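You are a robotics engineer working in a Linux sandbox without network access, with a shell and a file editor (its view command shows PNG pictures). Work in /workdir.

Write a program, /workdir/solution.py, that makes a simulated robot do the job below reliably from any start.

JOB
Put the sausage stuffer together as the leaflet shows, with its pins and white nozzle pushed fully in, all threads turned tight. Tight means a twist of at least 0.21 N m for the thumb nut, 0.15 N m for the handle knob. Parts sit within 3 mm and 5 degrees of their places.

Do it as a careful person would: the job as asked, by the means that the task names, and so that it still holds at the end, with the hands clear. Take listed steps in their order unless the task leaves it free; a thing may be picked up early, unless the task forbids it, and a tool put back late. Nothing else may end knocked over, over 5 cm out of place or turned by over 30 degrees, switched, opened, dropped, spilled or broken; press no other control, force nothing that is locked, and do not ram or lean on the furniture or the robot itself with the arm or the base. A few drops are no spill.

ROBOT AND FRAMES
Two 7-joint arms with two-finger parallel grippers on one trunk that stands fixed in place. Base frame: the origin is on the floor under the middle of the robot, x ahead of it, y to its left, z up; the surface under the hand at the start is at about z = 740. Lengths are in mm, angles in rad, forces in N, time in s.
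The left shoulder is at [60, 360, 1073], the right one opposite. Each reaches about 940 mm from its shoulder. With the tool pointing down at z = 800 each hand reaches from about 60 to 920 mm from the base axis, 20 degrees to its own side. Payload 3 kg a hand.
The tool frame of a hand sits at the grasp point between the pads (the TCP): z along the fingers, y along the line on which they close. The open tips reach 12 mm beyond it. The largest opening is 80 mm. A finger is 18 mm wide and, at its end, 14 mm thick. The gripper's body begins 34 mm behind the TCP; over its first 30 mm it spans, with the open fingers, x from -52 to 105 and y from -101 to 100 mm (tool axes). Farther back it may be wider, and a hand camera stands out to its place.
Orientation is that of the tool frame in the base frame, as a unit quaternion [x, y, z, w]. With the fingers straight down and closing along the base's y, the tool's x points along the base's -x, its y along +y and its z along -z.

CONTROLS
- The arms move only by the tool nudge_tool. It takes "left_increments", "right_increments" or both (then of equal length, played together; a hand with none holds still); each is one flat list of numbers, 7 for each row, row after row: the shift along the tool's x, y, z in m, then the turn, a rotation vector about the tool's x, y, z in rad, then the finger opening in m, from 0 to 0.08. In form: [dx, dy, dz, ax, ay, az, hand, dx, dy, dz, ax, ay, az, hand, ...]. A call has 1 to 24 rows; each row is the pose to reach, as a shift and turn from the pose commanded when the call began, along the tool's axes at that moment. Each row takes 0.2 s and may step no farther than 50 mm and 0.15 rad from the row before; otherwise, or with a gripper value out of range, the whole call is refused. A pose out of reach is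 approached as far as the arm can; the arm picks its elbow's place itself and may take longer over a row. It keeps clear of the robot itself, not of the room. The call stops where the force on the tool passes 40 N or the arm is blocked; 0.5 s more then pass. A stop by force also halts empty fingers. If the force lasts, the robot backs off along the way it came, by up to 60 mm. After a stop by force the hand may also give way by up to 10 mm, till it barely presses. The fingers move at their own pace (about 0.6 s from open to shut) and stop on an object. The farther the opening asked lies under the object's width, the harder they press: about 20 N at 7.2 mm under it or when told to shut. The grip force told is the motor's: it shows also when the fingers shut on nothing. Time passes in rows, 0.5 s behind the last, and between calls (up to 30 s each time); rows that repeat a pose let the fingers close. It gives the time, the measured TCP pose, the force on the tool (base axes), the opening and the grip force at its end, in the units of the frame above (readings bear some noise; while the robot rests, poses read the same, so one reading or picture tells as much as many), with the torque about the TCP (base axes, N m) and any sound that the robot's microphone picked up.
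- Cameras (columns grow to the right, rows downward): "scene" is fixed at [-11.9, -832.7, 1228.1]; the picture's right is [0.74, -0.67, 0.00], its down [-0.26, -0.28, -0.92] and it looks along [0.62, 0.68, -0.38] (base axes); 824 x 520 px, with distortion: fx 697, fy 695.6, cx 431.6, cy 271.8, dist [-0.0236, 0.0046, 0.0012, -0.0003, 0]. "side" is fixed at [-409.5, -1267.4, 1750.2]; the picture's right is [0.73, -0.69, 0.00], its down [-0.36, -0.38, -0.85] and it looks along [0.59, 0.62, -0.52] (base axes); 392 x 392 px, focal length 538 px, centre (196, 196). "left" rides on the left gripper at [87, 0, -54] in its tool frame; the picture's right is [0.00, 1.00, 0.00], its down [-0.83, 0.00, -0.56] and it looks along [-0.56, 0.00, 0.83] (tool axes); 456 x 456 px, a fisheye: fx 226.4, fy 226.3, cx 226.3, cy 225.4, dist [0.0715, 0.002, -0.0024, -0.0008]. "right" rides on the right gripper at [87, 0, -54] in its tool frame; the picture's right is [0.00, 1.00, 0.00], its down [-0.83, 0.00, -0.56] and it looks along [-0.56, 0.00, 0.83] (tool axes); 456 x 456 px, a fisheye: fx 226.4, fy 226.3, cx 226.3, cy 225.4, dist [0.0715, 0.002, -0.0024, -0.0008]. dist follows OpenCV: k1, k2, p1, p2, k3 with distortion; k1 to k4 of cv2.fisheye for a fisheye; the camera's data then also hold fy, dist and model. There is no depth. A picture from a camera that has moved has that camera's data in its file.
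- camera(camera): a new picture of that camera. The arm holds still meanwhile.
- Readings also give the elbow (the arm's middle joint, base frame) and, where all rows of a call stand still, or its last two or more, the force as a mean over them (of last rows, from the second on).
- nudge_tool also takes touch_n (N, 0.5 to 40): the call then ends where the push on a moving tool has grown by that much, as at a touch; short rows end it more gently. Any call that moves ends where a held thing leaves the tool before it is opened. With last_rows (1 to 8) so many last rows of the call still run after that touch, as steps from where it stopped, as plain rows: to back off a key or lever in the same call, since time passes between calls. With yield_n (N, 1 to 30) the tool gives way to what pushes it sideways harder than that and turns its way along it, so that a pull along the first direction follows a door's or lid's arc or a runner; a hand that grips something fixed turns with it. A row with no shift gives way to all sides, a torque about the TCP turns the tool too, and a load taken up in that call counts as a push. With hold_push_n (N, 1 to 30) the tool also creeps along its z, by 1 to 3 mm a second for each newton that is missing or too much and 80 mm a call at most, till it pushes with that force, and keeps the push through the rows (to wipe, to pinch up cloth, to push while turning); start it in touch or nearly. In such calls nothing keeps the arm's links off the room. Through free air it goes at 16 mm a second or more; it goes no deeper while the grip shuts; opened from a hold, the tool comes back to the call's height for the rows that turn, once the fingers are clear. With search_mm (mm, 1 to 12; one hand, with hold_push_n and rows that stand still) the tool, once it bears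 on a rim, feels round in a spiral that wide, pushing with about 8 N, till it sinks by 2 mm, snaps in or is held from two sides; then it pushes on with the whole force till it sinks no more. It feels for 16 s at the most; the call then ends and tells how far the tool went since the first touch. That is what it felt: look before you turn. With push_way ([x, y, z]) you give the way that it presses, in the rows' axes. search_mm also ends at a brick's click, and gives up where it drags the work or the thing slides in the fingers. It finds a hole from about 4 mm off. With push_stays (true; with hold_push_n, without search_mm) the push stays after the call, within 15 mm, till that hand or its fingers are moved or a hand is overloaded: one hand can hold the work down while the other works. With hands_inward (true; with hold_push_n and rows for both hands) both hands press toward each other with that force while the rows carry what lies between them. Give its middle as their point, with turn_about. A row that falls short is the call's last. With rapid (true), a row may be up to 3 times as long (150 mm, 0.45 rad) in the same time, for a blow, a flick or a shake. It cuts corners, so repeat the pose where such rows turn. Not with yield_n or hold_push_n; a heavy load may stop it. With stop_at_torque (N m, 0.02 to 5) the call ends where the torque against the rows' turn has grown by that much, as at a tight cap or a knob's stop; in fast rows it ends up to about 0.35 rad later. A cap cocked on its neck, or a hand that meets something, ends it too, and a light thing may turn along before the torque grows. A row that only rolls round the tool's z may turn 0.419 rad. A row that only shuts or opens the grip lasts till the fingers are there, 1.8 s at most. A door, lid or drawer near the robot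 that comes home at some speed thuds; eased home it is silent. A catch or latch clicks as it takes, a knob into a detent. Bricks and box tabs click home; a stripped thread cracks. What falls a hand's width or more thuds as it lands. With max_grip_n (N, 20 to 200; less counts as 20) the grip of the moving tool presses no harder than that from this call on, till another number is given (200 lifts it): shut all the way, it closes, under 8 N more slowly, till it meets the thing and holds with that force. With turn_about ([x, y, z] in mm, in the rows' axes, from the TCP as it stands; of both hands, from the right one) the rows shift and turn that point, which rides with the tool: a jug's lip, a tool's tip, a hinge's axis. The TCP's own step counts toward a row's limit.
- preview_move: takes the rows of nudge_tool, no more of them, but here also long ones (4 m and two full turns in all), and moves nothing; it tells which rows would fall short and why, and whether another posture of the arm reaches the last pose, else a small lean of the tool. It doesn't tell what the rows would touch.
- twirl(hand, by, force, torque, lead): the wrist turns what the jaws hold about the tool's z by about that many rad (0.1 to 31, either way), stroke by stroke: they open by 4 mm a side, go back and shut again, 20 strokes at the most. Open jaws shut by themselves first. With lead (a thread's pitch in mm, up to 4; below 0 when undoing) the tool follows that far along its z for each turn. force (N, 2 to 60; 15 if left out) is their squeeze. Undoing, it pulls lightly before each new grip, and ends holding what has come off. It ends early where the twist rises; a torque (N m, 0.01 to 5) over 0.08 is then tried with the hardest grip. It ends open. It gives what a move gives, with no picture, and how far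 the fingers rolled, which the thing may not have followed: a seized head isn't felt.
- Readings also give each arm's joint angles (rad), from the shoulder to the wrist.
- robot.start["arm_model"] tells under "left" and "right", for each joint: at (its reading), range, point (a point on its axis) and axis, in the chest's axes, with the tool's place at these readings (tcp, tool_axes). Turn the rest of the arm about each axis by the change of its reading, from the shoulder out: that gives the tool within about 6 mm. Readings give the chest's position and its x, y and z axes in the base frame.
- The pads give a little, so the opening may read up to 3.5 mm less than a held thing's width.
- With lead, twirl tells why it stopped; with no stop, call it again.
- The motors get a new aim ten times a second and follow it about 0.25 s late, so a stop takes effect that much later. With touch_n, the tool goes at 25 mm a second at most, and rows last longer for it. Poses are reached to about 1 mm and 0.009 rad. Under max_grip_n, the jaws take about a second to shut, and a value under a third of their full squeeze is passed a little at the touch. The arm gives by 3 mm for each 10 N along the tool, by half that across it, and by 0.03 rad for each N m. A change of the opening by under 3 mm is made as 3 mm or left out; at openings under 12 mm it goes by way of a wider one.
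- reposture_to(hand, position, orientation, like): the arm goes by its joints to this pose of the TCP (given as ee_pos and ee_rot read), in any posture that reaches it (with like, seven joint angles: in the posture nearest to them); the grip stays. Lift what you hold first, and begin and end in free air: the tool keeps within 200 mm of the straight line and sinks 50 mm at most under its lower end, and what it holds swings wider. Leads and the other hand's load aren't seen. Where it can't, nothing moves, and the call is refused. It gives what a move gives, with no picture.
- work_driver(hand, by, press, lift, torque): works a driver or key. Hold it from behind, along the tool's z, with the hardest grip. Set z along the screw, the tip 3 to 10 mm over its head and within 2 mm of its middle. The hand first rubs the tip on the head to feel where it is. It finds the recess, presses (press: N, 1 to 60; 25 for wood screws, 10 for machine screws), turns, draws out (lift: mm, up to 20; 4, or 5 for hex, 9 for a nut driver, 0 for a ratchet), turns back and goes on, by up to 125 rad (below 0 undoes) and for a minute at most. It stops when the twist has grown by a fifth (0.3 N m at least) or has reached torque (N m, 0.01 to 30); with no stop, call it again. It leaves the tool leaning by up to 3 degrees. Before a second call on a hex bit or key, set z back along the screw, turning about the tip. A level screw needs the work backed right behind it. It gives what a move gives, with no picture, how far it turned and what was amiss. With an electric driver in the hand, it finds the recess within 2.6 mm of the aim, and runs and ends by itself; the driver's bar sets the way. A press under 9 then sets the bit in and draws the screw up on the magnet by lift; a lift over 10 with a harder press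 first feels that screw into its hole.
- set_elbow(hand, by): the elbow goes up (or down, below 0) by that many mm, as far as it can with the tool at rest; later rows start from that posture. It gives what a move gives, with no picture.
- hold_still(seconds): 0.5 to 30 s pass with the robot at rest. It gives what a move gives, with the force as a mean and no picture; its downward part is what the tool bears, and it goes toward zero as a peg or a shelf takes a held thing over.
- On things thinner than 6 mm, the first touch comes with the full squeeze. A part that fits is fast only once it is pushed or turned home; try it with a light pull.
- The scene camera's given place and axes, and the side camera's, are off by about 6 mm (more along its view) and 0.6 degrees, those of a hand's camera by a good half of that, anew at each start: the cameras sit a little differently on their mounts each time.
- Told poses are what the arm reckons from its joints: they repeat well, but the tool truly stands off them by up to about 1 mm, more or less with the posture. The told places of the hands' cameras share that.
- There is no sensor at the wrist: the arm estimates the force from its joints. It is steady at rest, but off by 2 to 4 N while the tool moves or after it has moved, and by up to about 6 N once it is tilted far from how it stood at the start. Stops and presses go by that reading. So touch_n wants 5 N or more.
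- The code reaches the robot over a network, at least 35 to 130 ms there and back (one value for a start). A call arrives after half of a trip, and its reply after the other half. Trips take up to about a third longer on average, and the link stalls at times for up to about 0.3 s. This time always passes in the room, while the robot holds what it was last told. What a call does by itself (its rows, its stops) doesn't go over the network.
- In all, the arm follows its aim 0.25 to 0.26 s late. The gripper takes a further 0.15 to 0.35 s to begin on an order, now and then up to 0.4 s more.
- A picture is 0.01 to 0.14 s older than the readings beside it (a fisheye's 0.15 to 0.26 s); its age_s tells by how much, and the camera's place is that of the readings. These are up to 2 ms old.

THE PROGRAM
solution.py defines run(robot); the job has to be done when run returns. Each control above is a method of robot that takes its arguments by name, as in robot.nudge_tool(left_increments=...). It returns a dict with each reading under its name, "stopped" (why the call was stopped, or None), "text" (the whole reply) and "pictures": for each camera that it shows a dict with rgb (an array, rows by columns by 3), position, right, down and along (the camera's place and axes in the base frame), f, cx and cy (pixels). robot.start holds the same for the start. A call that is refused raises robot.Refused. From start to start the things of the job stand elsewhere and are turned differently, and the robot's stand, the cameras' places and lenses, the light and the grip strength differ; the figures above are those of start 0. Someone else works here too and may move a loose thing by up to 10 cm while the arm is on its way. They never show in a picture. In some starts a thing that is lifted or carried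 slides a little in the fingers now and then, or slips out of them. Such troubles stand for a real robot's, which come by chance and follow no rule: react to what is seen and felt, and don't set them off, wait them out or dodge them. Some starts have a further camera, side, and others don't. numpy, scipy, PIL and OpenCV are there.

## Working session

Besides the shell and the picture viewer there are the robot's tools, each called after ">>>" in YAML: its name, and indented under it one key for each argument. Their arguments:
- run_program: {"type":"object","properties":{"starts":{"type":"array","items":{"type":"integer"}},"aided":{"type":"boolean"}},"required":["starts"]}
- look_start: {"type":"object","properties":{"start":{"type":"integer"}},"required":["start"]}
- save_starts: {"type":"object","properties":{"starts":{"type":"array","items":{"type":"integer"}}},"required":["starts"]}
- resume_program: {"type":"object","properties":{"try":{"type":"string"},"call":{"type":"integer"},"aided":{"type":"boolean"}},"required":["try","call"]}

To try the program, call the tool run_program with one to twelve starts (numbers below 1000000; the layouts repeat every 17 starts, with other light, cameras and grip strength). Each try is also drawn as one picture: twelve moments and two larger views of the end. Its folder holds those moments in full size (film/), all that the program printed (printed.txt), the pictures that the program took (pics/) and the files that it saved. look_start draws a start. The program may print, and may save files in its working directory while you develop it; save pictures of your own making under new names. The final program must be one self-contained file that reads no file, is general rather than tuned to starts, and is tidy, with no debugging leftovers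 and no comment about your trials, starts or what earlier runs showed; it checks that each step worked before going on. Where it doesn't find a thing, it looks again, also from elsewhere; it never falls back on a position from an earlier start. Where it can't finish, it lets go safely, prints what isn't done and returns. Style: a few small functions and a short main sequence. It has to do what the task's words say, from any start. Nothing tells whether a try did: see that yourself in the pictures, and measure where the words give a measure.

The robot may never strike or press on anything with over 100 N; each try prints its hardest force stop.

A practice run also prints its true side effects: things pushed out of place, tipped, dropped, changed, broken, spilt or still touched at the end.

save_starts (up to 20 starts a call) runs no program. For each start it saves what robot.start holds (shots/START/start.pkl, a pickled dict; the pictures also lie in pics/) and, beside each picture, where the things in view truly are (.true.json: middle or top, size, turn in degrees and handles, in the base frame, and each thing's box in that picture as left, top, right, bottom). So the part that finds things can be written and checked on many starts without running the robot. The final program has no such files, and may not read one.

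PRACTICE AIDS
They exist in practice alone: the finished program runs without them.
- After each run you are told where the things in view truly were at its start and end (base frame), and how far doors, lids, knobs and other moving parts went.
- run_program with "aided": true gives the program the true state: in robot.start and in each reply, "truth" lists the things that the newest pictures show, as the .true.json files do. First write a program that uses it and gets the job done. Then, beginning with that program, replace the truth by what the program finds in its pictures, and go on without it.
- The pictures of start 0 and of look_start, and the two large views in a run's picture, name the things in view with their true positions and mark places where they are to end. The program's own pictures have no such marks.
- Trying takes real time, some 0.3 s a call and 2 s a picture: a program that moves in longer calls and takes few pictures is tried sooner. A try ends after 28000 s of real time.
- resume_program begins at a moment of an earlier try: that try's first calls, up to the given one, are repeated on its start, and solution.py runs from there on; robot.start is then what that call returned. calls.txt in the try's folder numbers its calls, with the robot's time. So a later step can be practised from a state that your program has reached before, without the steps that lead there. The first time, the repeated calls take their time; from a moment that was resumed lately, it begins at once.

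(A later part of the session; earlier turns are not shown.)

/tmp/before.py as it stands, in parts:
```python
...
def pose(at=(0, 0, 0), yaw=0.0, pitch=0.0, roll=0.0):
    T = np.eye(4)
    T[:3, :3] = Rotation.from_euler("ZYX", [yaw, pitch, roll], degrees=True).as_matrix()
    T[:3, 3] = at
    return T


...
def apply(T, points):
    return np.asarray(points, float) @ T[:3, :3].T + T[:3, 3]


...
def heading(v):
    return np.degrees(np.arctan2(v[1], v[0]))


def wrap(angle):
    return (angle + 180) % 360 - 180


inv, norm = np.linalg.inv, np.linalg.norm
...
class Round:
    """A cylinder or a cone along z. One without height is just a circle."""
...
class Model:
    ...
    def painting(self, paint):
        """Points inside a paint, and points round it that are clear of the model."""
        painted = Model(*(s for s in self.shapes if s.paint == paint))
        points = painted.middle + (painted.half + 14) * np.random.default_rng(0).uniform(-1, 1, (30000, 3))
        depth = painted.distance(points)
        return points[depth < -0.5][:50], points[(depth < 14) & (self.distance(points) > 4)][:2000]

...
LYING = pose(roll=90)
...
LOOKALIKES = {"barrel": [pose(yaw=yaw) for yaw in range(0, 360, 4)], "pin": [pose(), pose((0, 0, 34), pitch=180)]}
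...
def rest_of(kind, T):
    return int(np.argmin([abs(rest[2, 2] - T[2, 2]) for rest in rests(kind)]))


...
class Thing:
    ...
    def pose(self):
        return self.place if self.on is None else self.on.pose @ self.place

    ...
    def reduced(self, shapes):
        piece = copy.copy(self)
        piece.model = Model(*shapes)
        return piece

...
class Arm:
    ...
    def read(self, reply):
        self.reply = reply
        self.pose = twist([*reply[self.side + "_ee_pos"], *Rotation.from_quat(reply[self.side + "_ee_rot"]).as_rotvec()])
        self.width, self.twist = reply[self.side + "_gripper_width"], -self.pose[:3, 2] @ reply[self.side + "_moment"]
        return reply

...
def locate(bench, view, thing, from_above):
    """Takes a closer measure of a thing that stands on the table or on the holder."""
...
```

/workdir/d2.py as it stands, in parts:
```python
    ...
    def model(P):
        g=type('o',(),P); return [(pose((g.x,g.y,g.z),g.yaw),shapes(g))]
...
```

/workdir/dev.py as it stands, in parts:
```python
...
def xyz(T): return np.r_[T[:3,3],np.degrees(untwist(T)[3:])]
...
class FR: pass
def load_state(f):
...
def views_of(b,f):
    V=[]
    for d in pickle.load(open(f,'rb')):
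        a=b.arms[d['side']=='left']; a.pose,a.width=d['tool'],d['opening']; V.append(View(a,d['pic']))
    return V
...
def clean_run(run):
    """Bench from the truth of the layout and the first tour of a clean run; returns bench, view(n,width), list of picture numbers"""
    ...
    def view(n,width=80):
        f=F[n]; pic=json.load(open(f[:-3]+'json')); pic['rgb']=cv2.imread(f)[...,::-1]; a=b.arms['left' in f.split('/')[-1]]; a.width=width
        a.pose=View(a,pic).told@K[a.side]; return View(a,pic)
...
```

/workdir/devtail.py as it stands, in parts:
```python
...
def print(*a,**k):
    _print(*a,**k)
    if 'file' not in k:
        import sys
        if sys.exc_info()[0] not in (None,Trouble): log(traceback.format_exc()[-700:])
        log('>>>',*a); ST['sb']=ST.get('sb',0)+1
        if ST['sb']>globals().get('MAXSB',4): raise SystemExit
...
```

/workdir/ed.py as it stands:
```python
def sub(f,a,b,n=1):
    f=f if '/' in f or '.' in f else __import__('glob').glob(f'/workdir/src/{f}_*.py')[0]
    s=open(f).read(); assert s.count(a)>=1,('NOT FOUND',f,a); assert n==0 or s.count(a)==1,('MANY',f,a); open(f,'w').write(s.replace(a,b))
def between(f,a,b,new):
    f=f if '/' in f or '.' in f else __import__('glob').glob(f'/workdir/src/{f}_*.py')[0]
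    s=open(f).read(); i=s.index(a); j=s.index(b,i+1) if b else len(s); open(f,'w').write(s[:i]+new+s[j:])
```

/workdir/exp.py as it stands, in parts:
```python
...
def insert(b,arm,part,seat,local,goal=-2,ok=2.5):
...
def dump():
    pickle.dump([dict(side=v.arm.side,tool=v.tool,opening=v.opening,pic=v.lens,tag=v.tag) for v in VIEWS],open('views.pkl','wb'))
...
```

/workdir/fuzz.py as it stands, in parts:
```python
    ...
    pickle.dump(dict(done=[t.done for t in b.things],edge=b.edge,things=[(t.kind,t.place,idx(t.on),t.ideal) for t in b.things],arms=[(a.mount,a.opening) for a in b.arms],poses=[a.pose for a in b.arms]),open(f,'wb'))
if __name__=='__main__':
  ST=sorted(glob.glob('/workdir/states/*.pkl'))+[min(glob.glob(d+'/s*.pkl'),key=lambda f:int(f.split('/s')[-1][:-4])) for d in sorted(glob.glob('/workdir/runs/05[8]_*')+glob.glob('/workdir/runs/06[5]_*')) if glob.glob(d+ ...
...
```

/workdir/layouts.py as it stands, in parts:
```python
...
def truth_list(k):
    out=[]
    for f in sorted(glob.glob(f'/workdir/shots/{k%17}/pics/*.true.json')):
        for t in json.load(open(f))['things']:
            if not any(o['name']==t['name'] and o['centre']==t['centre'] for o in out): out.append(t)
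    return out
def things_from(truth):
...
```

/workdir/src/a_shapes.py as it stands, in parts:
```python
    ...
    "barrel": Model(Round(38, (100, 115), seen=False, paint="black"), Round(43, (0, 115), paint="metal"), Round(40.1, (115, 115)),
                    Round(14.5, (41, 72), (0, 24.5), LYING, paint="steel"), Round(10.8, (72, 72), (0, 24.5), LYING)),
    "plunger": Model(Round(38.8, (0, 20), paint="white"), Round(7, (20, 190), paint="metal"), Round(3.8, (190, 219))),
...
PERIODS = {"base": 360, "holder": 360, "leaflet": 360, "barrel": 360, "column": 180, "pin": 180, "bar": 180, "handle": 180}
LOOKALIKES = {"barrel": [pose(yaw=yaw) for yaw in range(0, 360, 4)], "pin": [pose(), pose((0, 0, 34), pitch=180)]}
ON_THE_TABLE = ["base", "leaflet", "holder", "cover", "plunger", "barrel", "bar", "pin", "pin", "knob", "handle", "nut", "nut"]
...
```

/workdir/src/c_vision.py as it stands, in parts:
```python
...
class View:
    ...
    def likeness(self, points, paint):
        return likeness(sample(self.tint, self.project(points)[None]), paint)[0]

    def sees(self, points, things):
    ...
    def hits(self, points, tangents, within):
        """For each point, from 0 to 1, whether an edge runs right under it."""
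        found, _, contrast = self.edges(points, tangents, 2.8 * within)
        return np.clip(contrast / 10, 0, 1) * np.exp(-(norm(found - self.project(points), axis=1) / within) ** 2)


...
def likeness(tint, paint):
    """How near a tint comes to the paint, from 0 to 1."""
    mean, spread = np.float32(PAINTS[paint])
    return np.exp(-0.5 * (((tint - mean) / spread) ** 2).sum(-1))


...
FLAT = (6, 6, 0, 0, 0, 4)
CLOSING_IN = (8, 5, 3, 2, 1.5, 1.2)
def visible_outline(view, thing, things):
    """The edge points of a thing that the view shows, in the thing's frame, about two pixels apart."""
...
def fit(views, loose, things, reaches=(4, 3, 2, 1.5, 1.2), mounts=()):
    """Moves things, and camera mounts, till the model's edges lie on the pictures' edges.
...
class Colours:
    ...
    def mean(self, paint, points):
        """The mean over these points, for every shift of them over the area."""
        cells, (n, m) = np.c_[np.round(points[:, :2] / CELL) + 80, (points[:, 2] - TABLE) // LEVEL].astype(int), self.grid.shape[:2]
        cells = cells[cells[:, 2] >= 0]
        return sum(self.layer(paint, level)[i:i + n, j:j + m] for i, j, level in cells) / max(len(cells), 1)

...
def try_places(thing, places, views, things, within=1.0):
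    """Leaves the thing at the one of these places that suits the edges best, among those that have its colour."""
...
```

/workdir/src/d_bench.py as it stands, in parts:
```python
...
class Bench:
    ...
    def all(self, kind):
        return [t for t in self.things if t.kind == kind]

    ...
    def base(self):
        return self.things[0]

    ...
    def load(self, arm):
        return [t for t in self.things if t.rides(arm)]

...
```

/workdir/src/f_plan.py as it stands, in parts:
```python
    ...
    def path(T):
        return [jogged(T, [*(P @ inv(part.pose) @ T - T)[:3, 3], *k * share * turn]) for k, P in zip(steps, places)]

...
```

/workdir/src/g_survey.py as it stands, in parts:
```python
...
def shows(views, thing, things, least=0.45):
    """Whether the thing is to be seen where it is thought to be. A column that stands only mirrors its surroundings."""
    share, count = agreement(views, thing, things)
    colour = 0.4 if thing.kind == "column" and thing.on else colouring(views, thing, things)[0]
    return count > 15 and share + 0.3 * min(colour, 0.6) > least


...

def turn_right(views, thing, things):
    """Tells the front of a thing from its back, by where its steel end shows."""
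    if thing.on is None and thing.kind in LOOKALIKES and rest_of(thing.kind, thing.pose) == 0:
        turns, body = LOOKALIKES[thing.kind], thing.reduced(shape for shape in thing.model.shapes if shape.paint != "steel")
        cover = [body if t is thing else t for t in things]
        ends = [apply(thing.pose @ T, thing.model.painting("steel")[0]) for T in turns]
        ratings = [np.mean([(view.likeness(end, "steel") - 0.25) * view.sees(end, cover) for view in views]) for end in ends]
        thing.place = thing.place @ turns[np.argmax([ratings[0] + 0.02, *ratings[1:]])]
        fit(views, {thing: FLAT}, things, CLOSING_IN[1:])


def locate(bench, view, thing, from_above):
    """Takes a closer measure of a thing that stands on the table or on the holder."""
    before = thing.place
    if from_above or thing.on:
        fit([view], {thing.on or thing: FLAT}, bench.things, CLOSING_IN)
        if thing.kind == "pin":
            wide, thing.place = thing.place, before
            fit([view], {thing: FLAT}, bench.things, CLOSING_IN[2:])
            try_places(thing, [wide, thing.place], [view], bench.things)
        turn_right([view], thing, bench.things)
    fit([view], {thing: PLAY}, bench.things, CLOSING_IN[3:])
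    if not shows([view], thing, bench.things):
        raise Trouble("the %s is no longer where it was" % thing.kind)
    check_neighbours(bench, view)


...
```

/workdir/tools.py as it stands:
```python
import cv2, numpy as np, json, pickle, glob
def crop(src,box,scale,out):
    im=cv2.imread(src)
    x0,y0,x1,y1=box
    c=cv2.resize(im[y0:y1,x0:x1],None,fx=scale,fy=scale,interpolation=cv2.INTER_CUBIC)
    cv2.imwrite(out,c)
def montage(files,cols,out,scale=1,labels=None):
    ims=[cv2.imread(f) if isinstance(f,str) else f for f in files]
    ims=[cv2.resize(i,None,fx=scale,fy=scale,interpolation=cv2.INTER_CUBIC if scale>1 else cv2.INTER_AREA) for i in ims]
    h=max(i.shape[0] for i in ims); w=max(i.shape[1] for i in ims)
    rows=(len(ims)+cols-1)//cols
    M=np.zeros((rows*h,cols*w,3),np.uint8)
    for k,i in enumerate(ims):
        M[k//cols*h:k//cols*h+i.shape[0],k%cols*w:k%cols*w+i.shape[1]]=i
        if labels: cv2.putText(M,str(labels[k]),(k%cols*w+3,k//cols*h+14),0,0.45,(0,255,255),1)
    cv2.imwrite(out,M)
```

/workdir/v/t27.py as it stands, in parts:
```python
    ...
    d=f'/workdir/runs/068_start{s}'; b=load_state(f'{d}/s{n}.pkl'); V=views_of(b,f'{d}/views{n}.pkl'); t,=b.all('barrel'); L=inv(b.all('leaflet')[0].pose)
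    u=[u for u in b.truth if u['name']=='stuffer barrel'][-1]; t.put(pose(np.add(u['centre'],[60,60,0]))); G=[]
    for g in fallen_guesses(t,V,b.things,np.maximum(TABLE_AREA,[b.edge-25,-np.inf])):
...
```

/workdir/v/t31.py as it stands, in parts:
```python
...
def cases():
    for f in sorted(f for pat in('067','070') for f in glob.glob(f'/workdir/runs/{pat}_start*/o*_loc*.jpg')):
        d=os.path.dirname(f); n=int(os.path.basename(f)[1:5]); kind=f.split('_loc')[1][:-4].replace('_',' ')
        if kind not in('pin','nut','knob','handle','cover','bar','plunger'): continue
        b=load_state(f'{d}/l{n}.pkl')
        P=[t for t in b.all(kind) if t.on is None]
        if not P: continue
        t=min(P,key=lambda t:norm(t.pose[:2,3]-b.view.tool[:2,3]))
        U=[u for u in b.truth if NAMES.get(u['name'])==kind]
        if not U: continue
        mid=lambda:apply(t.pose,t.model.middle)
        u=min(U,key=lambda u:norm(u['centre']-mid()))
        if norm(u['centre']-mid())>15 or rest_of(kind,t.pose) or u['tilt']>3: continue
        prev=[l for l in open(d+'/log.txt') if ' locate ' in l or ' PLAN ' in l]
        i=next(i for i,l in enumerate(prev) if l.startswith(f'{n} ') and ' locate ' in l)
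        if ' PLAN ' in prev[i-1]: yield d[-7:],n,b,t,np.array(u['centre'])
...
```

View /workdir/v/o.png

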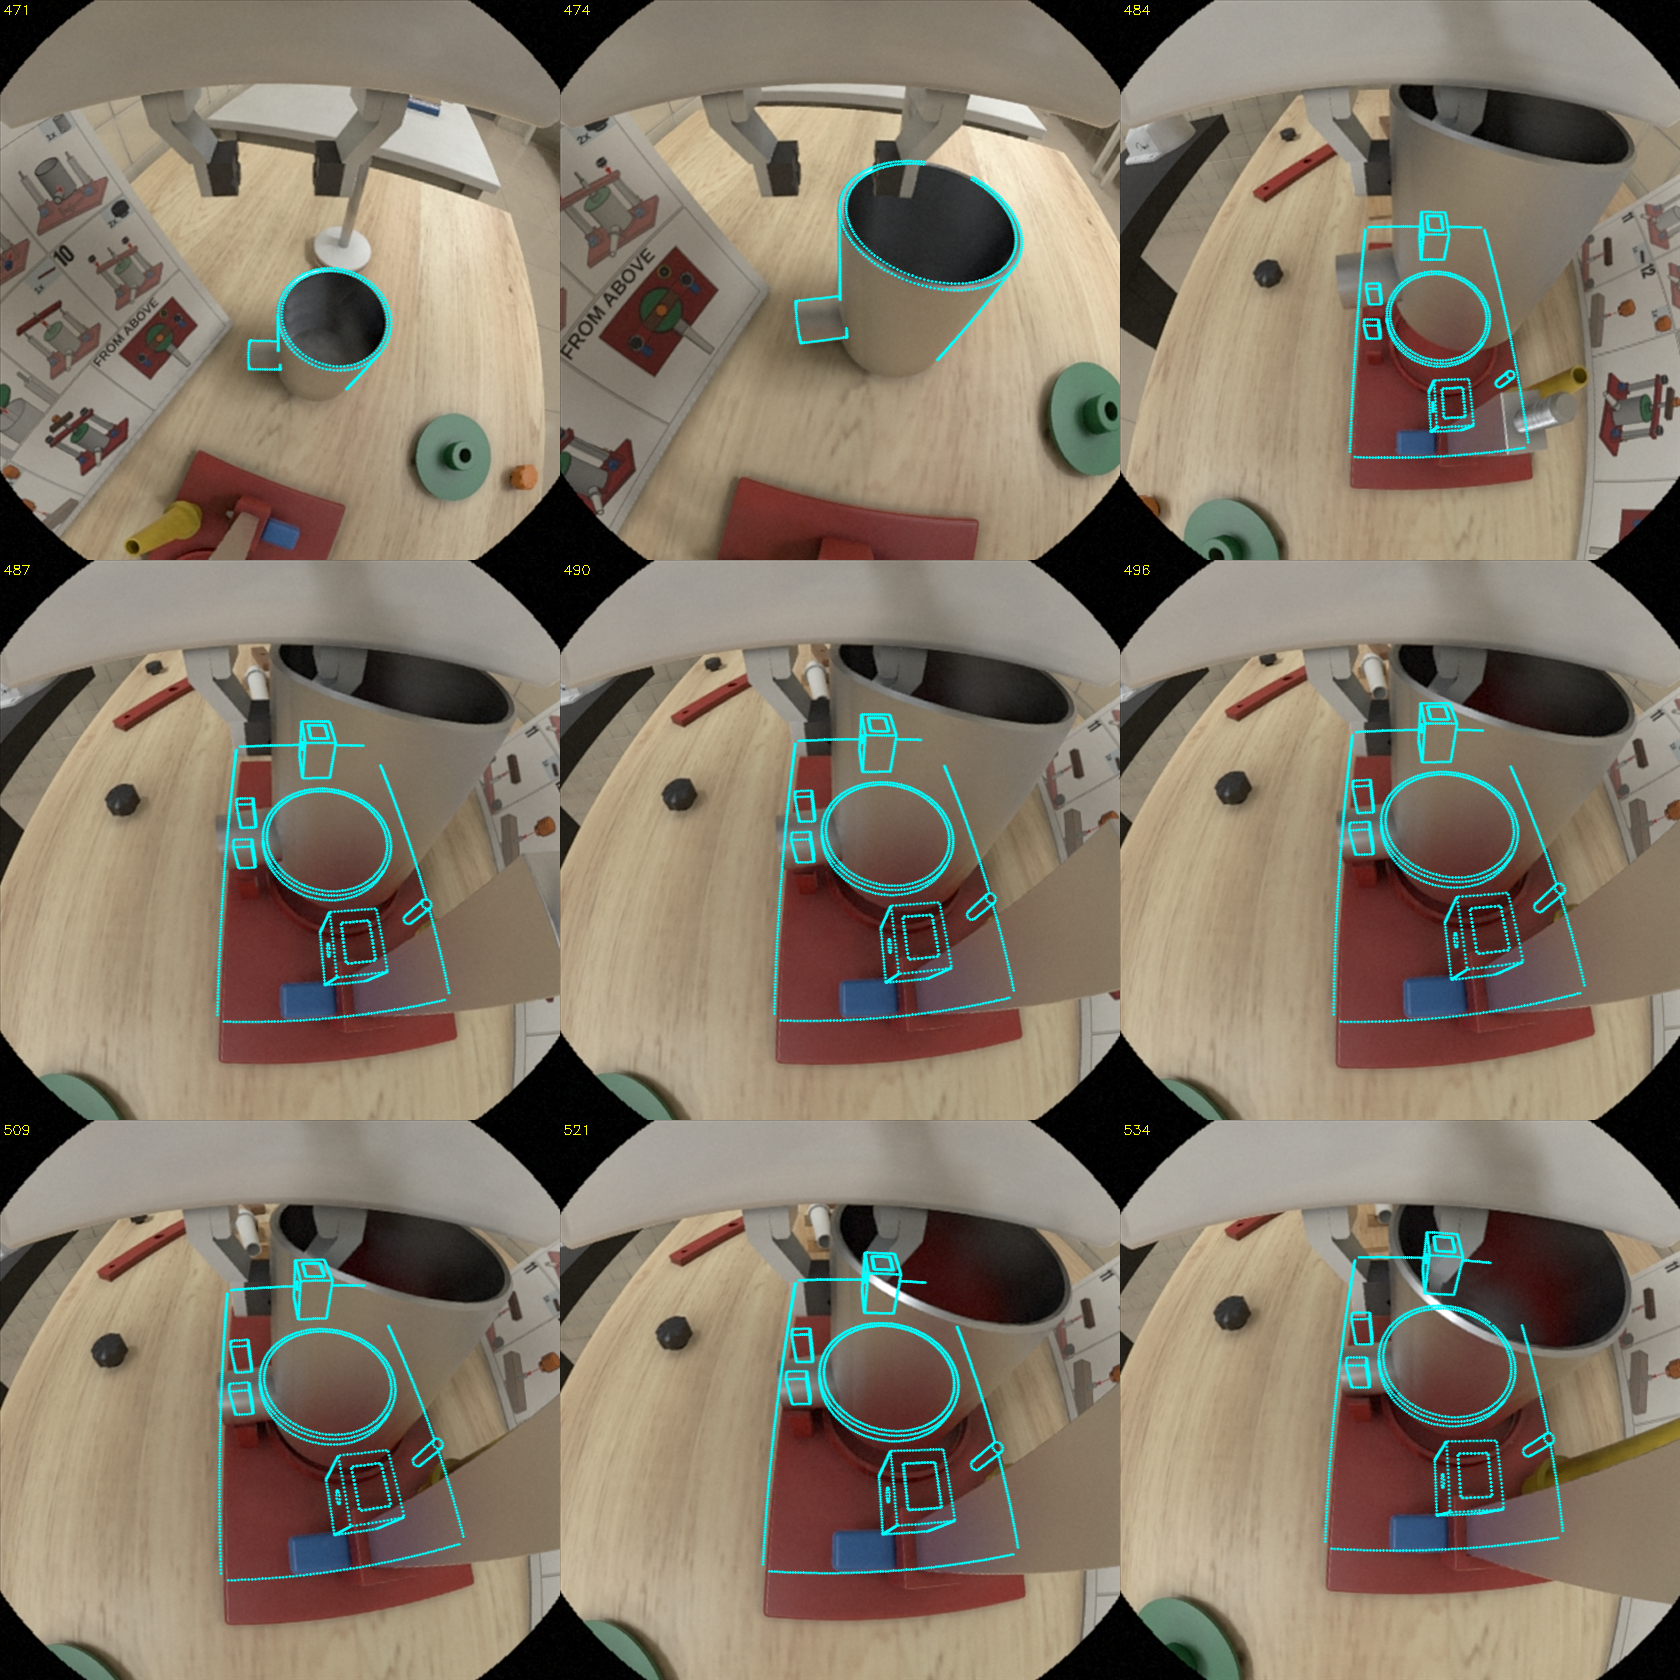

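```bash
cd /workdir && cat devtail.py; ls runs/072_start80 | head -80 | tr '\n' ' '; du -sh runs; ls -d runs/0[67]* | wc -l
```

```text
# development wrapper: logs, overlays, resume
import pickle,time,traceback,os
exec(open('/workdir/layouts.py').read())
exec('def overlay'+open('/workdir/dev.py').read().split('def overlay')[1].split("exec(open")[0])
np.set_printoptions(precision=1,suppress=True,linewidth=250,floatmode='fixed')
LOG=open('log.txt','w'); ST={'n':0,'truth':[],'t0':time.time(),'clock':0}
def log(*a): print(ST['n'],*a,file=LOG,flush=True)
def xyz(T): return np.r_[T[:3,3],np.degrees(untwist(T)[3:])]
class Counting:
    def __init__(s,r): s.r=r; s.start=r.start; s.Refused=r.Refused
    def __getattr__(s,k):
        f=getattr(s.r,k)
        def g(**kw):
            ST['c']=ST.get('c',0)+1
            if ST['c']>globals().get('MAXCALLS',2000) or time.time()-ST.setdefault('t1',time.time())>globals().get('MAXT',6000): log('WATCHDOG'); raise SystemExit
            r=f(**kw); ST['n']+=1; ST['clock']=r.get('clock',ST['clock'])
            if r.get('left_elbow') is not None and r['left_elbow'][1]>ST.get('el',400): ST['el']=r['left_elbow'][1]+10; log('   ELBOW',r['left_elbow'],r['left_ee_pos'])
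            if r.get('truth'): ST['truth']=r['truth']; ST['all']=ST.get('all',[])+(r['truth'] if k=='camera' else [])
            L=[l for l in r['text'].split('\n') if l and not any(l.startswith(p) for p in('left_','right_','chest','clock','truth'))]
            t=' | '.join(L)
            if k=='twirl':
                if r['stopped']: log('   twirl',r['stopped'][:90])
            elif (r.get('stopped') and 'as much as was asked' not in t) or any(w in t for w in('sound','heard','short','reach','thud')): log('   !!',k,t[:260])
            return r
        return g
def true_err(t,TR=None):
    c=apply(t.pose,t.model.middle); o=[u for u in TR or ST['truth'] if NAMES.get(u['name'])==t.kind]
    if not o: return ''
    u=min(o,key=lambda u:norm(c-u['centre'])); return 'true-est %s yaw %s tilt %s'%(np.round(u['centre']-c),u['yaw'],u['tilt'])
def snap(b,v,show,name): cv2.imwrite(f"o{ST['n']:04d}_{name.replace(' ','_')}.jpg",overlay(v,show,b.things,size=640,full=True))
def q(b,V,t): a=agreement(V,t,b.things); return 'agr %.2f/%d col %.2f'%(*a,colouring(V,t,b.things)[0])
def wrap_(name,after=None,before=None):
    f=globals()[name]
    def g(*a,**k):
        x=before(*a,**k) if before else None; r=None
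        try: r=f(*a,**k); return r
        finally:
            if after:
                try: after(x,r,*a,**k)
                except Exception as e: log('   (log error)',name,repr(e))
    globals()[name]=g
def _nm(x,m,b,seat):
    if isinstance(m,Drag): log('PLAN drag',m.thing.kind,m.arm.side,m.shift[:2],'cost %.0f'%m.cost)
    elif isinstance(m,Haul): log('PLAN haul',m.part.kind,m.pick.arm.side,'from',m.part.pose[:2,3].round(),'hd %.0f'%heading(m.part.pose[:,2]),'to',m.place[:2,3].round(),'up %.1f'%m.place[2,2],'tilts',[round(np.degrees(np.arccos(-T[2,2]))) for T in (m.path[0],m.path[-1])],'cost %.0f'%m.cost)
    elif m: log('PLAN',m.part.kind,'SEAT' if m.seat else 'to %s'%m.put.place[:2,3].round(),m.pick.arm.side,'from',m.part.pose[:2,3].round(),'grip',(GRIPS[m.part.kind]+SPARE_GRIPS.get(m.part.kind,[])).index(m.pick.grip),'cost %.0f'%m.cost,'t %.0f/%.0f'%(ST['clock'],time.time()-ST['t0']))
wrap_('next_move',_nm)
wrap_('locate',lambda p,r,b,v,t,hi:(log('  locate',t.kind,xyz(inv(p)@t.pose)[[0,1,2,5]],q(b,[v],t),true_err(t)),snap(b,v,[u for u in b.things if u.rides(t)],'loc'+t.kind)),lambda b,v,t,hi:(save(b,v,'l'),t.pose)[1])
wrap_('locate_held',lambda p,r,b,v,t:(log('  held'+(' SLID %s'%xyz(t.gripped@inv(p)) if t.gripped is not p else ''),xyz(t.place@inv(t.gripped)),q(b,[v],t),true_err(t)),snap(b,v,[t],'held'+t.kind)),lambda b,v,t:(setattr(t,'place',t.gripped),save(b,v,'h'),t.gripped)[2])
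def _ls(p,r,b,v,loose,*a):
    G=[t for t in b.things if t.rides(b.base)]; s,c=np.array([agreement([v],t,b.things) for t in G]).T
    log('  stuffer',xyz(inv(p)@b.base.pose)[[0,1,2,5]],'agr %.2f/%d'%(s@c/max(c.sum(),1),c.sum()),*['%s %s %s'%(t.kind,xyz(inv(t.ideal)@t.place),q(b,[v],t)) for t in loose])
    snap(b,v,G+b.load(v.arm),'stuffer')
wrap_('locate_stuffer',_ls,lambda b,*a:b.base.pose)
def rel_truth(b,kinds):
    B=[u for u in ST['truth'] if u['name']=='stuffer base']
    if not B: return
    P=pose((*B[0]['centre'][:2],740),B[0]['yaw'])@pose((0,4,0))
    log('  TRUE',*['%s %s y%d t%d z%s;'%(NAMES[u['name']],apply(inv(P),u['centre']),wrap(u['yaw']-B[0]['yaw']),u['tilt'],u['foot_top_z'][0]-740) for u in ST['truth'] if NAMES.get(u['name']) in kinds and norm(apply(inv(P),u['centre'])[:2])<135])
wrap_('misplacement',lambda x,r,b,v,t:rel_truth(b,{t.kind,'barrel'} if t.kind in('white nozzle','plunger') else {t.kind}),lambda b,v,t:save(b,v,'m'))
def _survey(x,r,b):
    log('SURVEY done t %.0f/%.0f'%(ST['clock'],time.time()-ST['t0']),*[np.r_[a.mount[:3],np.degrees(a.mount[3:])] for a in b.arms])
    pickle.dump([dict(side=v.arm.side,tool=v.tool,opening=v.opening,pic=v.lens,tag='survey') for v in ST['tour']],open(f"views{ST['n']}.pkl",'wb')); save(b)
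def _tour(x,r,b,d): ST['tour']=ST['tour']+r
wrap_('tour',_tour)
wrap_('survey',_survey,lambda b:ST.update(tour=[],all=[]))
wrap_('search',lambda p,r,b,t,V,lost,th:(not r or len(V)>8 or b.edge) and log('  search',t.kind,r,t.pose[:3,3],'up %.2f'%t.pose[2,2],q(b,V,t),true_err(t,ST['all'])))
def _ex(p,r,b,t):
    log('  examine',t.kind,r,'at',apply(t.pose,t.model.middle),'tip %.0f'%np.degrees(np.arccos(np.clip(t.pose[2,2],-1,1))),ST.pop('fill',''),q(b,ST['iv'],t),true_err(t))
    pickle.dump([dict(side=v.arm.side,tool=v.tool,opening=v.opening,pic=v.lens,truth=ST['truth']) for v in ST['iv']],open(f"iv{ST['n']}.pkl",'wb')); save(b,None,'e')
wrap_('examine',_ex)
wrap_('is_on_its_seat',lambda x,r,b,t:log('  on seat',t.kind,r,xyz(inv(t.ideal)@t.place),q(b,ST['iv'],t),true_err(t)))
wrap_('steady',lambda x,r,b,v,*a:log('  steady'))
wrap_('match',lambda p,r,*a:ST.update(fill='fill %.2f'%r))
_insp=inspect
def inspect(b,t): ST['iv']=list(_insp(b,t)); return ST['iv']
wrap_('press_home',lambda x,r,b,h,s:(log('  pressed'),rel_truth(b,{'pin'})))
wrap_('take',lambda x,r,b,h,t:log('  take',r,'width',h.arm.width))
wrap_('holds_twist',lambda x,r,a,s,sw,tq:log('  twist',r,'need %.2f'%tq,ST['tq']),lambda *a:ST.update(tq=[]))
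_mv=Arm.move
def mv(s,*a,**k): _mv(s,*a,**k); ST.get('tq',[]).append((round(float(s.twist),2),s.width))
Arm.move=mv
_feel=Arm.feel
def feel(s,goal,way,force=7):
    r=_feel(s,goal,way,force); log('  feel left %.1f'%r,'touch' if s.reply['stopped'] else 'free','F',np.array(s.reply[s.side+'_force'])); return r
Arm.feel=feel
_unw=Arm.unwind
def unw(s): log('  unwind',s.side); _unw(s)
Arm.unwind=unw
def save(b,v=None,name='s'):
    idx=lambda o: None if o is None else (o.side if isinstance(o,Arm) else b.things.index(o))
    pickle.dump(dict(**({'view':dict(side=v.arm.side,tool=v.tool,opening=v.opening,pic=v.lens),'truth':ST['truth']} if v else {'truth':ST.get('all',[])[-200:]}),doubtful=[idx(t) for t in b.doubtful],done=[t.done for t in b.things],n=ST['n'],k=ST.get('k',0),edge=b.edge,model=b.robot.start['arm_model'],things=[(t.kind,t.place,idx(t.on),t.ideal) for t in b.things],arms=[(a.mount,a.opening) for a in b.arms],wood=[a.wood for a in b.arms]),open(f"{name}{ST['n']}.pkl",'wb'))
def restore(b,s):
    b.things=[Thing(k,p) for k,p,_,_ in s['things']]; b.edge=s['edge']
    for t,(_,_,o,i) in zip(b.things,s['things']): t.ideal=i; t.on=None if o is None else (b.things[o] if isinstance(o,int) else b.arms[o=='left'])
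    for a,(m,o),w in zip(b.arms,s['arms'],s.get('wood') or pickle.load(open(os.path.dirname(RESUME)+'/wood.pkl','rb'))): a.mount,a.opening,a.wood=m,o,w
    for seat in SEATS[:s['k']]:
        if b.seated(seat): b.seated(seat).done=True
    b.doubtful={b.things[i] for i in s.get('doubtful',[])}
_fill=fill
def fill(b,seat):
    k=[s is seat for s in SEATS].index(True)
    ST['k']=k; log('STEP',k,seat.kind); save(b)
    if k>=globals().get('STOP',99): raise SystemExit
    _fill(b,seat)
_print=print
def print(*a,**k):
    _print(*a,**k)
    if 'file' not in k:
        import sys
        if sys.exc_info()[0] not in (None,Trouble): log(traceback.format_exc()[-700:])
        log('>>>',*a); ST['sb']=ST.get('sb',0)+1
        if ST['sb']>globals().get('MAXSB',4): raise SystemExit
_run=run
def run(robot):
    global let_go,survey
    R=Counting(robot)
    R.start.setdefault('arm_model',pickle.load(open('/workdir/shots/0/start.pkl','rb'))['arm_model'])
    if globals().get('RESUME'):
        s=pickle.load(open(RESUME,'rb')); ST['n']=s['n']; ST['skip']=s['k']; R.start.setdefault('arm_model',s['model'])
        init=Bench.__init__
        def new(b,r): init(b,r); restore(b,s)
        Bench.__init__=new; lg,sv=let_go,survey
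        def first(b): global let_go,survey; let_go,survey=lg,sv
        let_go,survey=(lambda b:None),first
    try: globals().get('experiment',_run)(R)
    except SystemExit: log('EXIT')
    except Exception: log(traceback.format_exc()); _print('CRASH',traceback.format_exc()[-300:])
    import resource; log('END t %.0f/%.0f cpu %.0f mem %d'%(ST['clock'],time.time()-ST['t0'],time.process_time(),resource.getrusage(0).ru_maxrss/1000))
calls.txt e441.pkl e482.pkl film film.png h100.pkl h103.pkl h126.pkl h129.pkl h132.pkl h156.pkl h159.pkl h162.pkl h183.pkl h186.pkl h189.pkl h234.pkl h251.pkl h254.pkl h257.pkl h303.pkl h306.pkl h309.pkl h315.pkl h327.pkl h339.pkl h351.pkl h363.pkl h375.pkl h387.pkl h399.pkl h411.pkl h426.pkl h498.pkl h501.pkl h504.pkl h526.pkl h529.pkl h532.pkl h554.pkl h557.pkl h560.pkl h583.pkl h586.pkl h589.pkl h592.pkl h616.pkl h619.pkl h622.pkl h625.pkl h650.pkl h653.pkl h656.pkl h725.pkl h728.pkl h731.pkl h80.pkl h801.pkl h821.pkl h824.pkl h827.pkl h830.pkl h853.pkl h870.pkl h873.pkl h876.pkl h879.pkl h97.pkl iv441.pkl iv482.pkl l116.pkl l119.pkl l145.pkl l148.pkl l173.pkl l176.pkl l224.pkl l227.pkl l241.pkl l244.pkl 17G	runs
116
```

```bash
cd /workdir && nproc && cat > v/byaw.py <<'EOF'
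import sys; sys.path.insert(0,'/workdir')
exec(open('/workdir/dev.py').read())
from multiprocessing import Pool
def cases():
    out=[]
    for d in sorted(glob.glob('/workdir/runs/0[67]*_start*')):
        J=sorted(glob.glob(d+'/o*_locbarrel.jpg')); ns=[int(j.split('/')[-1][1:5]) for j in J]
        for n,m in zip(ns,ns[1:]):
            if m-n<=5 and os.path.exists(f'{d}/l{n}.pkl'): out.append((d,n,m))
    return out
def one(c):
    d,n,m=c
    try:
        b=load_state(f'{d}/l{n}.pkl'); t=b.all('barrel')[0]; U=[u for u in b.truth if u['name']=='stuffer barrel']
        if not U or U[0]['tilt']>3 or t.pose[2,2]<.99: return
        e=lambda: wrap(heading(t.pose[:,0])-U[0]['yaw']); r=[e()]
        for f,hi in ((n,True),(m,False)):
            v=load_state(f'{d}/l{f}.pkl').view
            try: locate(b,v,t,hi)
            except Trouble as x: r.append(999); break
            r.append(e())
        return d.split('/')[-1],n,np.round(r,1)
    except Exception as x: return d,n,repr(x)
if __name__=='__main__':
    R=[r for r in Pool(4).map(one,cases()) if r]
    ok=[r for r in R if not isinstance(r[2],str) and len(r[2])==3]
    for r in R:
        if r not in ok[:0] and (isinstance(r[2],str) or np.abs(r[2]).max()>2.5): print(*r)
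    E=np.array([r[2] for r in ok]); print(len(E),np.abs(E).mean(0),np.abs(E).max(0))
EOF
export OMP_NUM_THREADS=1; time python v/byaw.py
```

```text
2
/workdir/runs/060_start1 178 AttributeError("'NoneType' object has no attribute 'middle'")
/workdir/runs/060_start10 129 AttributeError("'NoneType' object has no attribute 'middle'")
/workdir/runs/060_start13 82 AttributeError("'NoneType' object has no attribute 'middle'")
/workdir/runs/060_start2 118 AttributeError("'NoneType' object has no attribute 'middle'")
/workdir/runs/060_start4 84 AttributeError("'NoneType' object has no attribute 'middle'")
/workdir/runs/060_start6 64 AttributeError("'NoneType' object has no attribute 'middle'")
/workdir/runs/060_start7 81 AttributeError("'NoneType' object has no attribute 'middle'")
/workdir/runs/061_start0 103 AttributeError("'NoneType' object has no attribute 'middle'")
/workdir/runs/061_start3 66 AttributeError("'NoneType' object has no attribute 'middle'")
/workdir/runs/061_start4 81 AttributeError("'NoneType' object has no attribute 'middle'")
/workdir/runs/061_start5 115 AttributeError("'NoneType' object has no attribute 'middle'")
/workdir/runs/061_start6 47 AttributeError("'NoneType' object has no attribute 'middle'")
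/workdir/runs/061_start7 64 AttributeError("'NoneType' object has no attribute 'middle'")
065_start46 307 [-10.6   0.7   0.7]
065_start50 398 [0.1 4.5 4.8]
067_start51 247 [ 0.3 -2.7 -2.1]
067_start55 658 [0.1 5.7 6.1]
069_start3 79 [  0.7   0.2 999. ]
070_start63 408 [-8.8 -4.5 -4.5]
070_start67 511 [0.  4.2 4.1]
072_start80 291 [-0.  -8.4 -8.4]
072_start84 363 [-0.3  4.7  4.8]
072_start85 221 [  0.3  -0.  999. ]
072_start85 268 [ 0.8 -6.9 -6.8]
072_start85 360 [-7.   0.3  0.2]
77 [ 0.7   0.84 26.81] [ 10.6   8.4 999. ]
real	0m7.929s
user	0m14.137s
sys	0m0.474s
```

```bash
cd /workdir && cp -r src src_073 && cat > v/e1.py <<'EOF'
from ed import *
sub('g','''        thing.place = thing.place @ turns[np.argmax([ratings[0] + 0.02, *ratings[1:]])]
''','''        thing.place = thing.place @ turns[np.argmax([ratings[0] + 0.02, *ratings[1:]])]
        if thing.kind == "barrel":
            try_places(thing, [thing.place @ pose(yaw=yaw) for yaw in range(-18, 19)], views, things)
''')
EOF
PYTHONPATH=. python v/e1.py; export OMP_NUM_THREADS=1; time python v/byaw.py | grep -v NoneType
```

```text
065_start46 307 [-10.6   0.7   0.7]
065_start50 398 [ 0.1 19.  18.9]
067_start54 323 [  0.5 -10.8 -11. ]
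069_start0 57 [  0.3 -14.6 -14.3]
069_start3 79 [  0.7   0.2 999. ]
070_start63 408 [-8.8  0.6  0.5]
072_start79 308 [0.1 3.5 2.8]
072_start85 221 [  0.3  -0.  999. ]
072_start85 360 [-7.  -7.6 -8. ]
77 [ 0.7   1.05 27.  ] [ 10.6  19.  999. ]
real	0m15.296s
user	0m28.231s
sys	0m0.467s
```

```bash
cd /workdir && cat > v/byaw2.py <<'EOF'
import sys; sys.path.insert(0,'/workdir')
exec(open('/workdir/v/byaw.py').read().split("def one")[0])
Y=np.arange(-180,180,2.)
def curves(views,t,things):
    body=t.reduced(s for s in t.model.shapes if s.paint!='steel'); cover=[body if u is t else u for u in things]; P=t.place; out=[]
    for y in Y:
        t.place=P@pose(yaw=y); end=apply(t.pose,t.model.painting('steel')[0])
        col=np.mean([(v.likeness(end,'steel')-.25)*v.sees(end,cover) for v in views])
        sp=t.reduced(t.model.shapes[3:]); H=0;n=0
        for v in views:
            p,tg=visible_outline(v,sp,things)
            if len(p): H+=v.hits(apply(t.pose,p),tg,1.0).sum(); n+=len(p)
        out.append((col,H,n))
    t.place=P; return np.array(out)
def one(c):
    d,n,m=c
    try: b=load_state(f'{d}/l{n}.pkl')
    except Exception: return
    if any(t.model is None for t in b.things): return
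    t=b.all('barrel')[0]; U=[u for u in b.truth if u['name']=='stuffer barrel']
    if not U or U[0]['tilt']>3 or t.pose[2,2]<.99: return
    fit([b.view],{t:FLAT},b.things,CLOSING_IN)
    t.place=pose(t.place[:3,3],U[0]['yaw'])
    return d.split('/')[-1],n,curves([b.view],t,b.things)
def sv(d):
    out=[]
    for f in sorted(glob.glob(d+'/views*.pkl'),key=lambda f:int(f.split('views')[-1][:-4]))[:1]:
        n=f.split('views')[-1][:-4]
        try: b=load_state(f'{d}/s{n}.pkl')
        except Exception: continue
        if any(t.model is None for t in b.things): continue
        t=b.all('barrel')[0]; U=[u for u in things_from(truth_list(int(d.split('start')[-1]))) if u.kind=='barrel'][0]
        if t.on or norm((U.pose-t.pose)[:2,3])>8: continue
        V=views_of(b,f); t.place=pose(t.place[:3,3],heading(U.pose[:,0])); return d.split('/')[-1],'survey',curves(V,t,b.things)
if __name__=='__main__':
    P=Pool(2); R=[r for r in P.map(one,cases()) if r]+[r for r in P.map(sv,sorted(glob.glob('/workdir/runs/07[02]_start*')+glob.glob('/workdir/runs/06[57]_start*'))) if r]
    pickle.dump(R,open('/workdir/v/byaw.pkl','wb')); print(len(R))
EOF
export OMP_NUM_THREADS=1; time python v/byaw2.py; cat > v/byaw3.py <<'EOF'
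import pickle,numpy as np
R=pickle.load(open('/workdir/v/byaw.pkl','rb')); Y=np.arange(-180,180,2.)
def test(name,f):
    for sel in (0,1):
        E=np.array([Y[np.argmax(f(*c.T))] for _,n,c in R if (n=='survey')==sel]); print(name,'survey' if sel else 'close',len(E),'mean %.1f'%np.abs(E).mean(),sorted(E[np.abs(E)>3]))
test('col',lambda c,H,n:c)
test('edge',lambda c,H,n:(H-.2*n)/np.sqrt(n+20))
test('edge&col',lambda c,H,n:np.where(c>.5*c.max(),(H-.2*n)/np.sqrt(n+20),-9))
test('edge&col3',lambda c,H,n:np.where(c>.3*c.max(),(H-.2*n)/np.sqrt(n+20),-9))
test('edge*col',lambda c,H,n:np.maximum(c,0)*(H-.2*n)/np.sqrt(n+20))
test('H*col',lambda c,H,n:np.maximum(c,0)*H)
test('share*col',lambda c,H,n:np.maximum(c,0)*H/(n+20))
test('edge near',lambda c,H,n:np.where(np.abs((Y-Y[c.argmax()]+180)%360-180)<=18,(H-.2*n)/np.sqrt(n+20),-9))
EOF
python v/byaw3.py
```

```text
124
col close 77 mean 2.2 [np.float64(-10.0), np.float64(-8.0), np.float64(-8.0), np.float64(-8.0), np.float64(-6.0), np.float64(-6.0), np.float64(-4.0), np.float64(-4.0), np.float64(-4.0), np.float64(4.0), np.float64(4.0), np.float64(4.0), np.float64(4.0), np.float64(6.0), np.float64(6.0), np.float64(6.0), np.float64(6.0)]
col survey 47 mean 2.8 [np.float64(-12.0), np.float64(-10.0), np.float64(-8.0), np.float64(-8.0), np.float64(-6.0), np.float64(-6.0), np.float64(-6.0), np.float64(-6.0), np.float64(-4.0), np.float64(-4.0), np.float64(4.0), np.float64(4.0), np.float64(4.0), np.float64(4.0), np.float64(4.0)]
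edge close 77 mean 1.7 [np.float64(-104.0), np.float64(-14.0), np.float64(6.0)]
edge survey 47 mean 0.0 []
edge&col close 77 mean 0.1 []
edge&col survey 47 mean 0.0 []
edge&col3 close 77 mean 0.3 [np.float64(-14.0), np.float64(6.0)]
edge&col3 survey 47 mean 0.0 []
edge*col close 77 mean 0.2 [np.float64(-8.0)]
edge*col survey 47 mean 0.0 []
H*col close 77 mean 0.2 [np.float64(-4.0), np.float64(4.0)]
H*col survey 47 mean 0.0 []
share*col close 77 mean 0.2 [np.float64(-8.0), np.float64(-4.0)]
share*col survey 47 mean 0.0 []
edge near close 77 mean 0.3 [np.float64(-14.0), np.float64(6.0)]
edge near survey 47 mean 0.0 []
real	1m19.837s
user	2m26.944s
sys	0m0.839s
```

```bash
cd /workdir && cp src_073/g_survey.py src/ && cat > v/e1.py <<'EOF'
from ed import *
between('g','def turn_right(','def locate(','''def turn_right(views, thing, things):
    """Tells the front of a thing from its back, by where its steel end shows. The edges of the barrel's spout then tell exactly."""
    if thing.on is None and thing.kind in LOOKALIKES and rest_of(thing.kind, thing.pose) == 0:
        places = [thing.place @ T for T in LOOKALIKES[thing.kind]]
        body, end = (thing.reduced(s for s in thing.model.shapes if (s.paint == "steel") == is_end) for is_end in (False, True))
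        cover, probes = [body if t is thing else t for t in things], [apply(T, end.model.painting("steel")[0]) for T in places]
        ratings = [np.mean([(view.likeness(probe, "steel") - 0.25) * view.sees(probe, cover) for view in views]) for probe in probes]
        end.place = places[np.argmax([ratings[0] + 0.02, *ratings[1:]])]
        if thing.kind == "barrel" and max(ratings) > 0:
            try_places(end, [T for T, rating in zip(places, ratings) if rating > 0.5 * max(ratings)], views, [*cover, end])
        thing.place = end.place
        fit(views, {thing: FLAT}, things, CLOSING_IN[1:])


''')
sub('a','[pose(yaw=yaw) for yaw in range(0, 360, 4)]','[pose(yaw=yaw) for yaw in range(0, 360, 2)]')
sub('a','Round(10.8, (72, 72), (0, 24.5), LYING))','Round(10.8, (72, 72), (0, 24.5), LYING, paint="steel"))')
EOF
PYTHONPATH=. python v/e1.py; export OMP_NUM_THREADS=1; time python v/byaw.py | grep -v NoneType
```

```text
065_start46 307 [-10.6   0.7   0.7]
069_start3 79 [  0.7   0.2 999. ]
070_start63 408 [-8.8  0.6  0.5]
072_start85 221 [  0.3  -0.  999. ]
072_start85 360 [-7.   0.3  0.2]
77 [ 0.7   0.34 26.3 ] [ 10.6   1.2 999. ]
real	0m10.219s
user	0m18.715s
sys	0m0.386s
```

```bash
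cd /workdir && cat > v/a4.py <<'EOF'
import sys; sys.path.insert(0,'/workdir')
exec(open('/workdir/dev.py').read())
b,view,N=clean_run('073_start90')
for n in N[8:175]:
    v=view(n); T=inv(b.base.pose)@v.tool
    if n>380 and abs(v.tool[2,3]-1075)>3: print(n,v.arm.side,xyz(T)[:3].round(), 'tilt %.0f'%np.degrees(np.arccos(-T[2,2])))
EOF
export OMP_NUM_THREADS=1; python v/a4.py; grep -n twirl runs/073_start90/calls.txt | awk '{print $1}' | tr '\n' ' '
```

```text
387 right [ 92. -80.  85.] tilt 33
397 right [ 92. -78.  86.] tilt 33
408 right [ 92. -78.  86.] tilt 33
412 right [321.  26. 239.] tilt 0
415 right [322.  25. 139.] tilt 0
424 right [-16. -63. 196.] tilt 0
427 right [-16. -63. 136.] tilt 0
430 right [-16. -63. 129.] tilt 0
438 right [-17. -63. 149.] tilt 0
443 left [-284.  -76.  182.] tilt 0
446 left [-284.  -75.   82.] tilt 0
453 left [ -88. -193.   64.] tilt 5
464 right [ -78. -193.  167.] tilt 0
467 right [ -77. -191.   65.] tilt 5
474 right [   2. -172.  104.] tilt 0
477 right [   3. -170.   43.] tilt 1
480 right [   3. -165.   44.] tilt 0
489 right [   3. -133.   87.] tilt 2
493 right [336. 105. 338.] tilt 0
496 right [331. 175. 239.] tilt 20
504 right [  7. -25. 390.] tilt 0
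508 right [  7. -24. 328.] tilt 7
511 right [  7. -24. 323.] tilt 8
520 right [  8. -27. 250.] tilt 9
525 right [502. -78. 178.] tilt 0
528 right [503. -79.  79.] tilt 50
537 right [254. -53. 209.] tilt 0
571 right [ 194. -143.   85.] tilt 20
574 right [ 266. -112.   85.] tilt 20
577 right [248. -35.  85.] tilt 20
585 left [ 185. -116.  179.] tilt 0
588 left [207. -84.  77.] tilt 50
596 left [  0. -37. 340.] tilt 0
599 left [ 58. -30. 288.] tilt 49
602 left [  3. -29. 279.] tilt 49
605 left [  3. -29. 272.] tilt 49
615 left [  3. -29. 192.] tilt 49
620 left [-408.   55.  164.] tilt 0
623 left [-408.   55.   64.] tilt 0
631 left [ 35. -47. 324.] tilt 0
634 left [ 42. -84. 270.] tilt 2
637 left [ 44. -28. 264.] tilt 3
640 left [ 44. -28. 256.] tilt 2
653 left [ 45. -29. 223.] tilt 4
656 left [  53. -183.  165.] tilt 0
659 left [  51. -182.   65.] tilt 0
666 left [-83. -29. 279.] tilt 1
669 left [-85. -27. 218.] tilt 0
672 left [-83. -28. 212.] tilt 0
682 left [-84. -28. 245.] tilt 0
685 left [-84. -28. 244.] tilt 0
729 left [-81. -26. 243.] tilt 0
733 right [ 187. -169.  166.] tilt 0
736 right [ 189. -168.   65.] tilt 0
744 right [ 188. -169.   65.] tilt 0
776 right [ 130. -154.   58.] tilt 20
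779 right [ 168. -132.   58.] tilt 20
782 right [138. -88. 183.] tilt 0
790 left [ 137. -130.  169.] tilt 0
793 left [ 134. -131.   67.] tilt 47
800 left [-159. -201.   67.] tilt 27
811 left [-164. -171.   58.] tilt 20
814 left [-186. -220.   58.] tilt 20
818 left [-133. -228.   59.] tilt 20
822 left [-177. -200.  170.] tilt 0
825 left [-176. -202.   71.] tilt 1
832 left [ 216. -170.   66.] tilt 50
843 right [ 196. -191.   54.] tilt 20
846 right [ 249. -179.   55.] tilt 20
849 right [ 224. -132.   54.] tilt 20
856 right [ 217. -166.  167.] tilt 0
859 right [ 218. -164.   67.] tilt 51
867 right [ 94. -29. 280.] tilt 0
870 right [ 94. -30. 220.] tilt 0
873 right [ 93. -31. 212.] tilt 0
879 right [ 92. -32. 206.] tilt 0
891 right [ 91. -31. 206.] tilt 0
903 right [ 93. -32. 207.] tilt 0
915 right [ 92. -32. 206.] tilt 0
928 right [ 93. -32. 207.] tilt 0
940 right [ 91. -32. 205.] tilt 0
952 right [ 93. -33. 207.] tilt 0
962 right [ 91. -30. 248.] tilt 0
993 right [ 84. -61. 267.] tilt 20
634:634 636:636 638:638 640:640 642:642 644:644 646:646 648:648 650:650 652:652 654:654 656:656 658:658 660:660 662:662 664:664 
```

```bash
cd /workdir && cat > v/a5.py <<'EOF'
import sys; sys.path.insert(0,'/workdir')
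exec(open('/workdir/dev.py').read())
b,view,N=clean_run('073_start90')
C=[800,832,856,859,867,870,873,879,903,940,952,962]
ims=[]
for n in C:
    v=view(n); im=(255*np.clip(v.rgb/255,0,1)**(1/1.5)).astype(np.uint8)[::-1,::-1,::-1]; ims.append(cv2.resize(im[60:290,110:340],(400,400),interpolation=cv2.INTER_CUBIC))
montage(ims,4,'v/o.png',labels=C)
EOF
export OMP_NUM_THREADS=1; python v/a5.py
```

```text
(no output)
```

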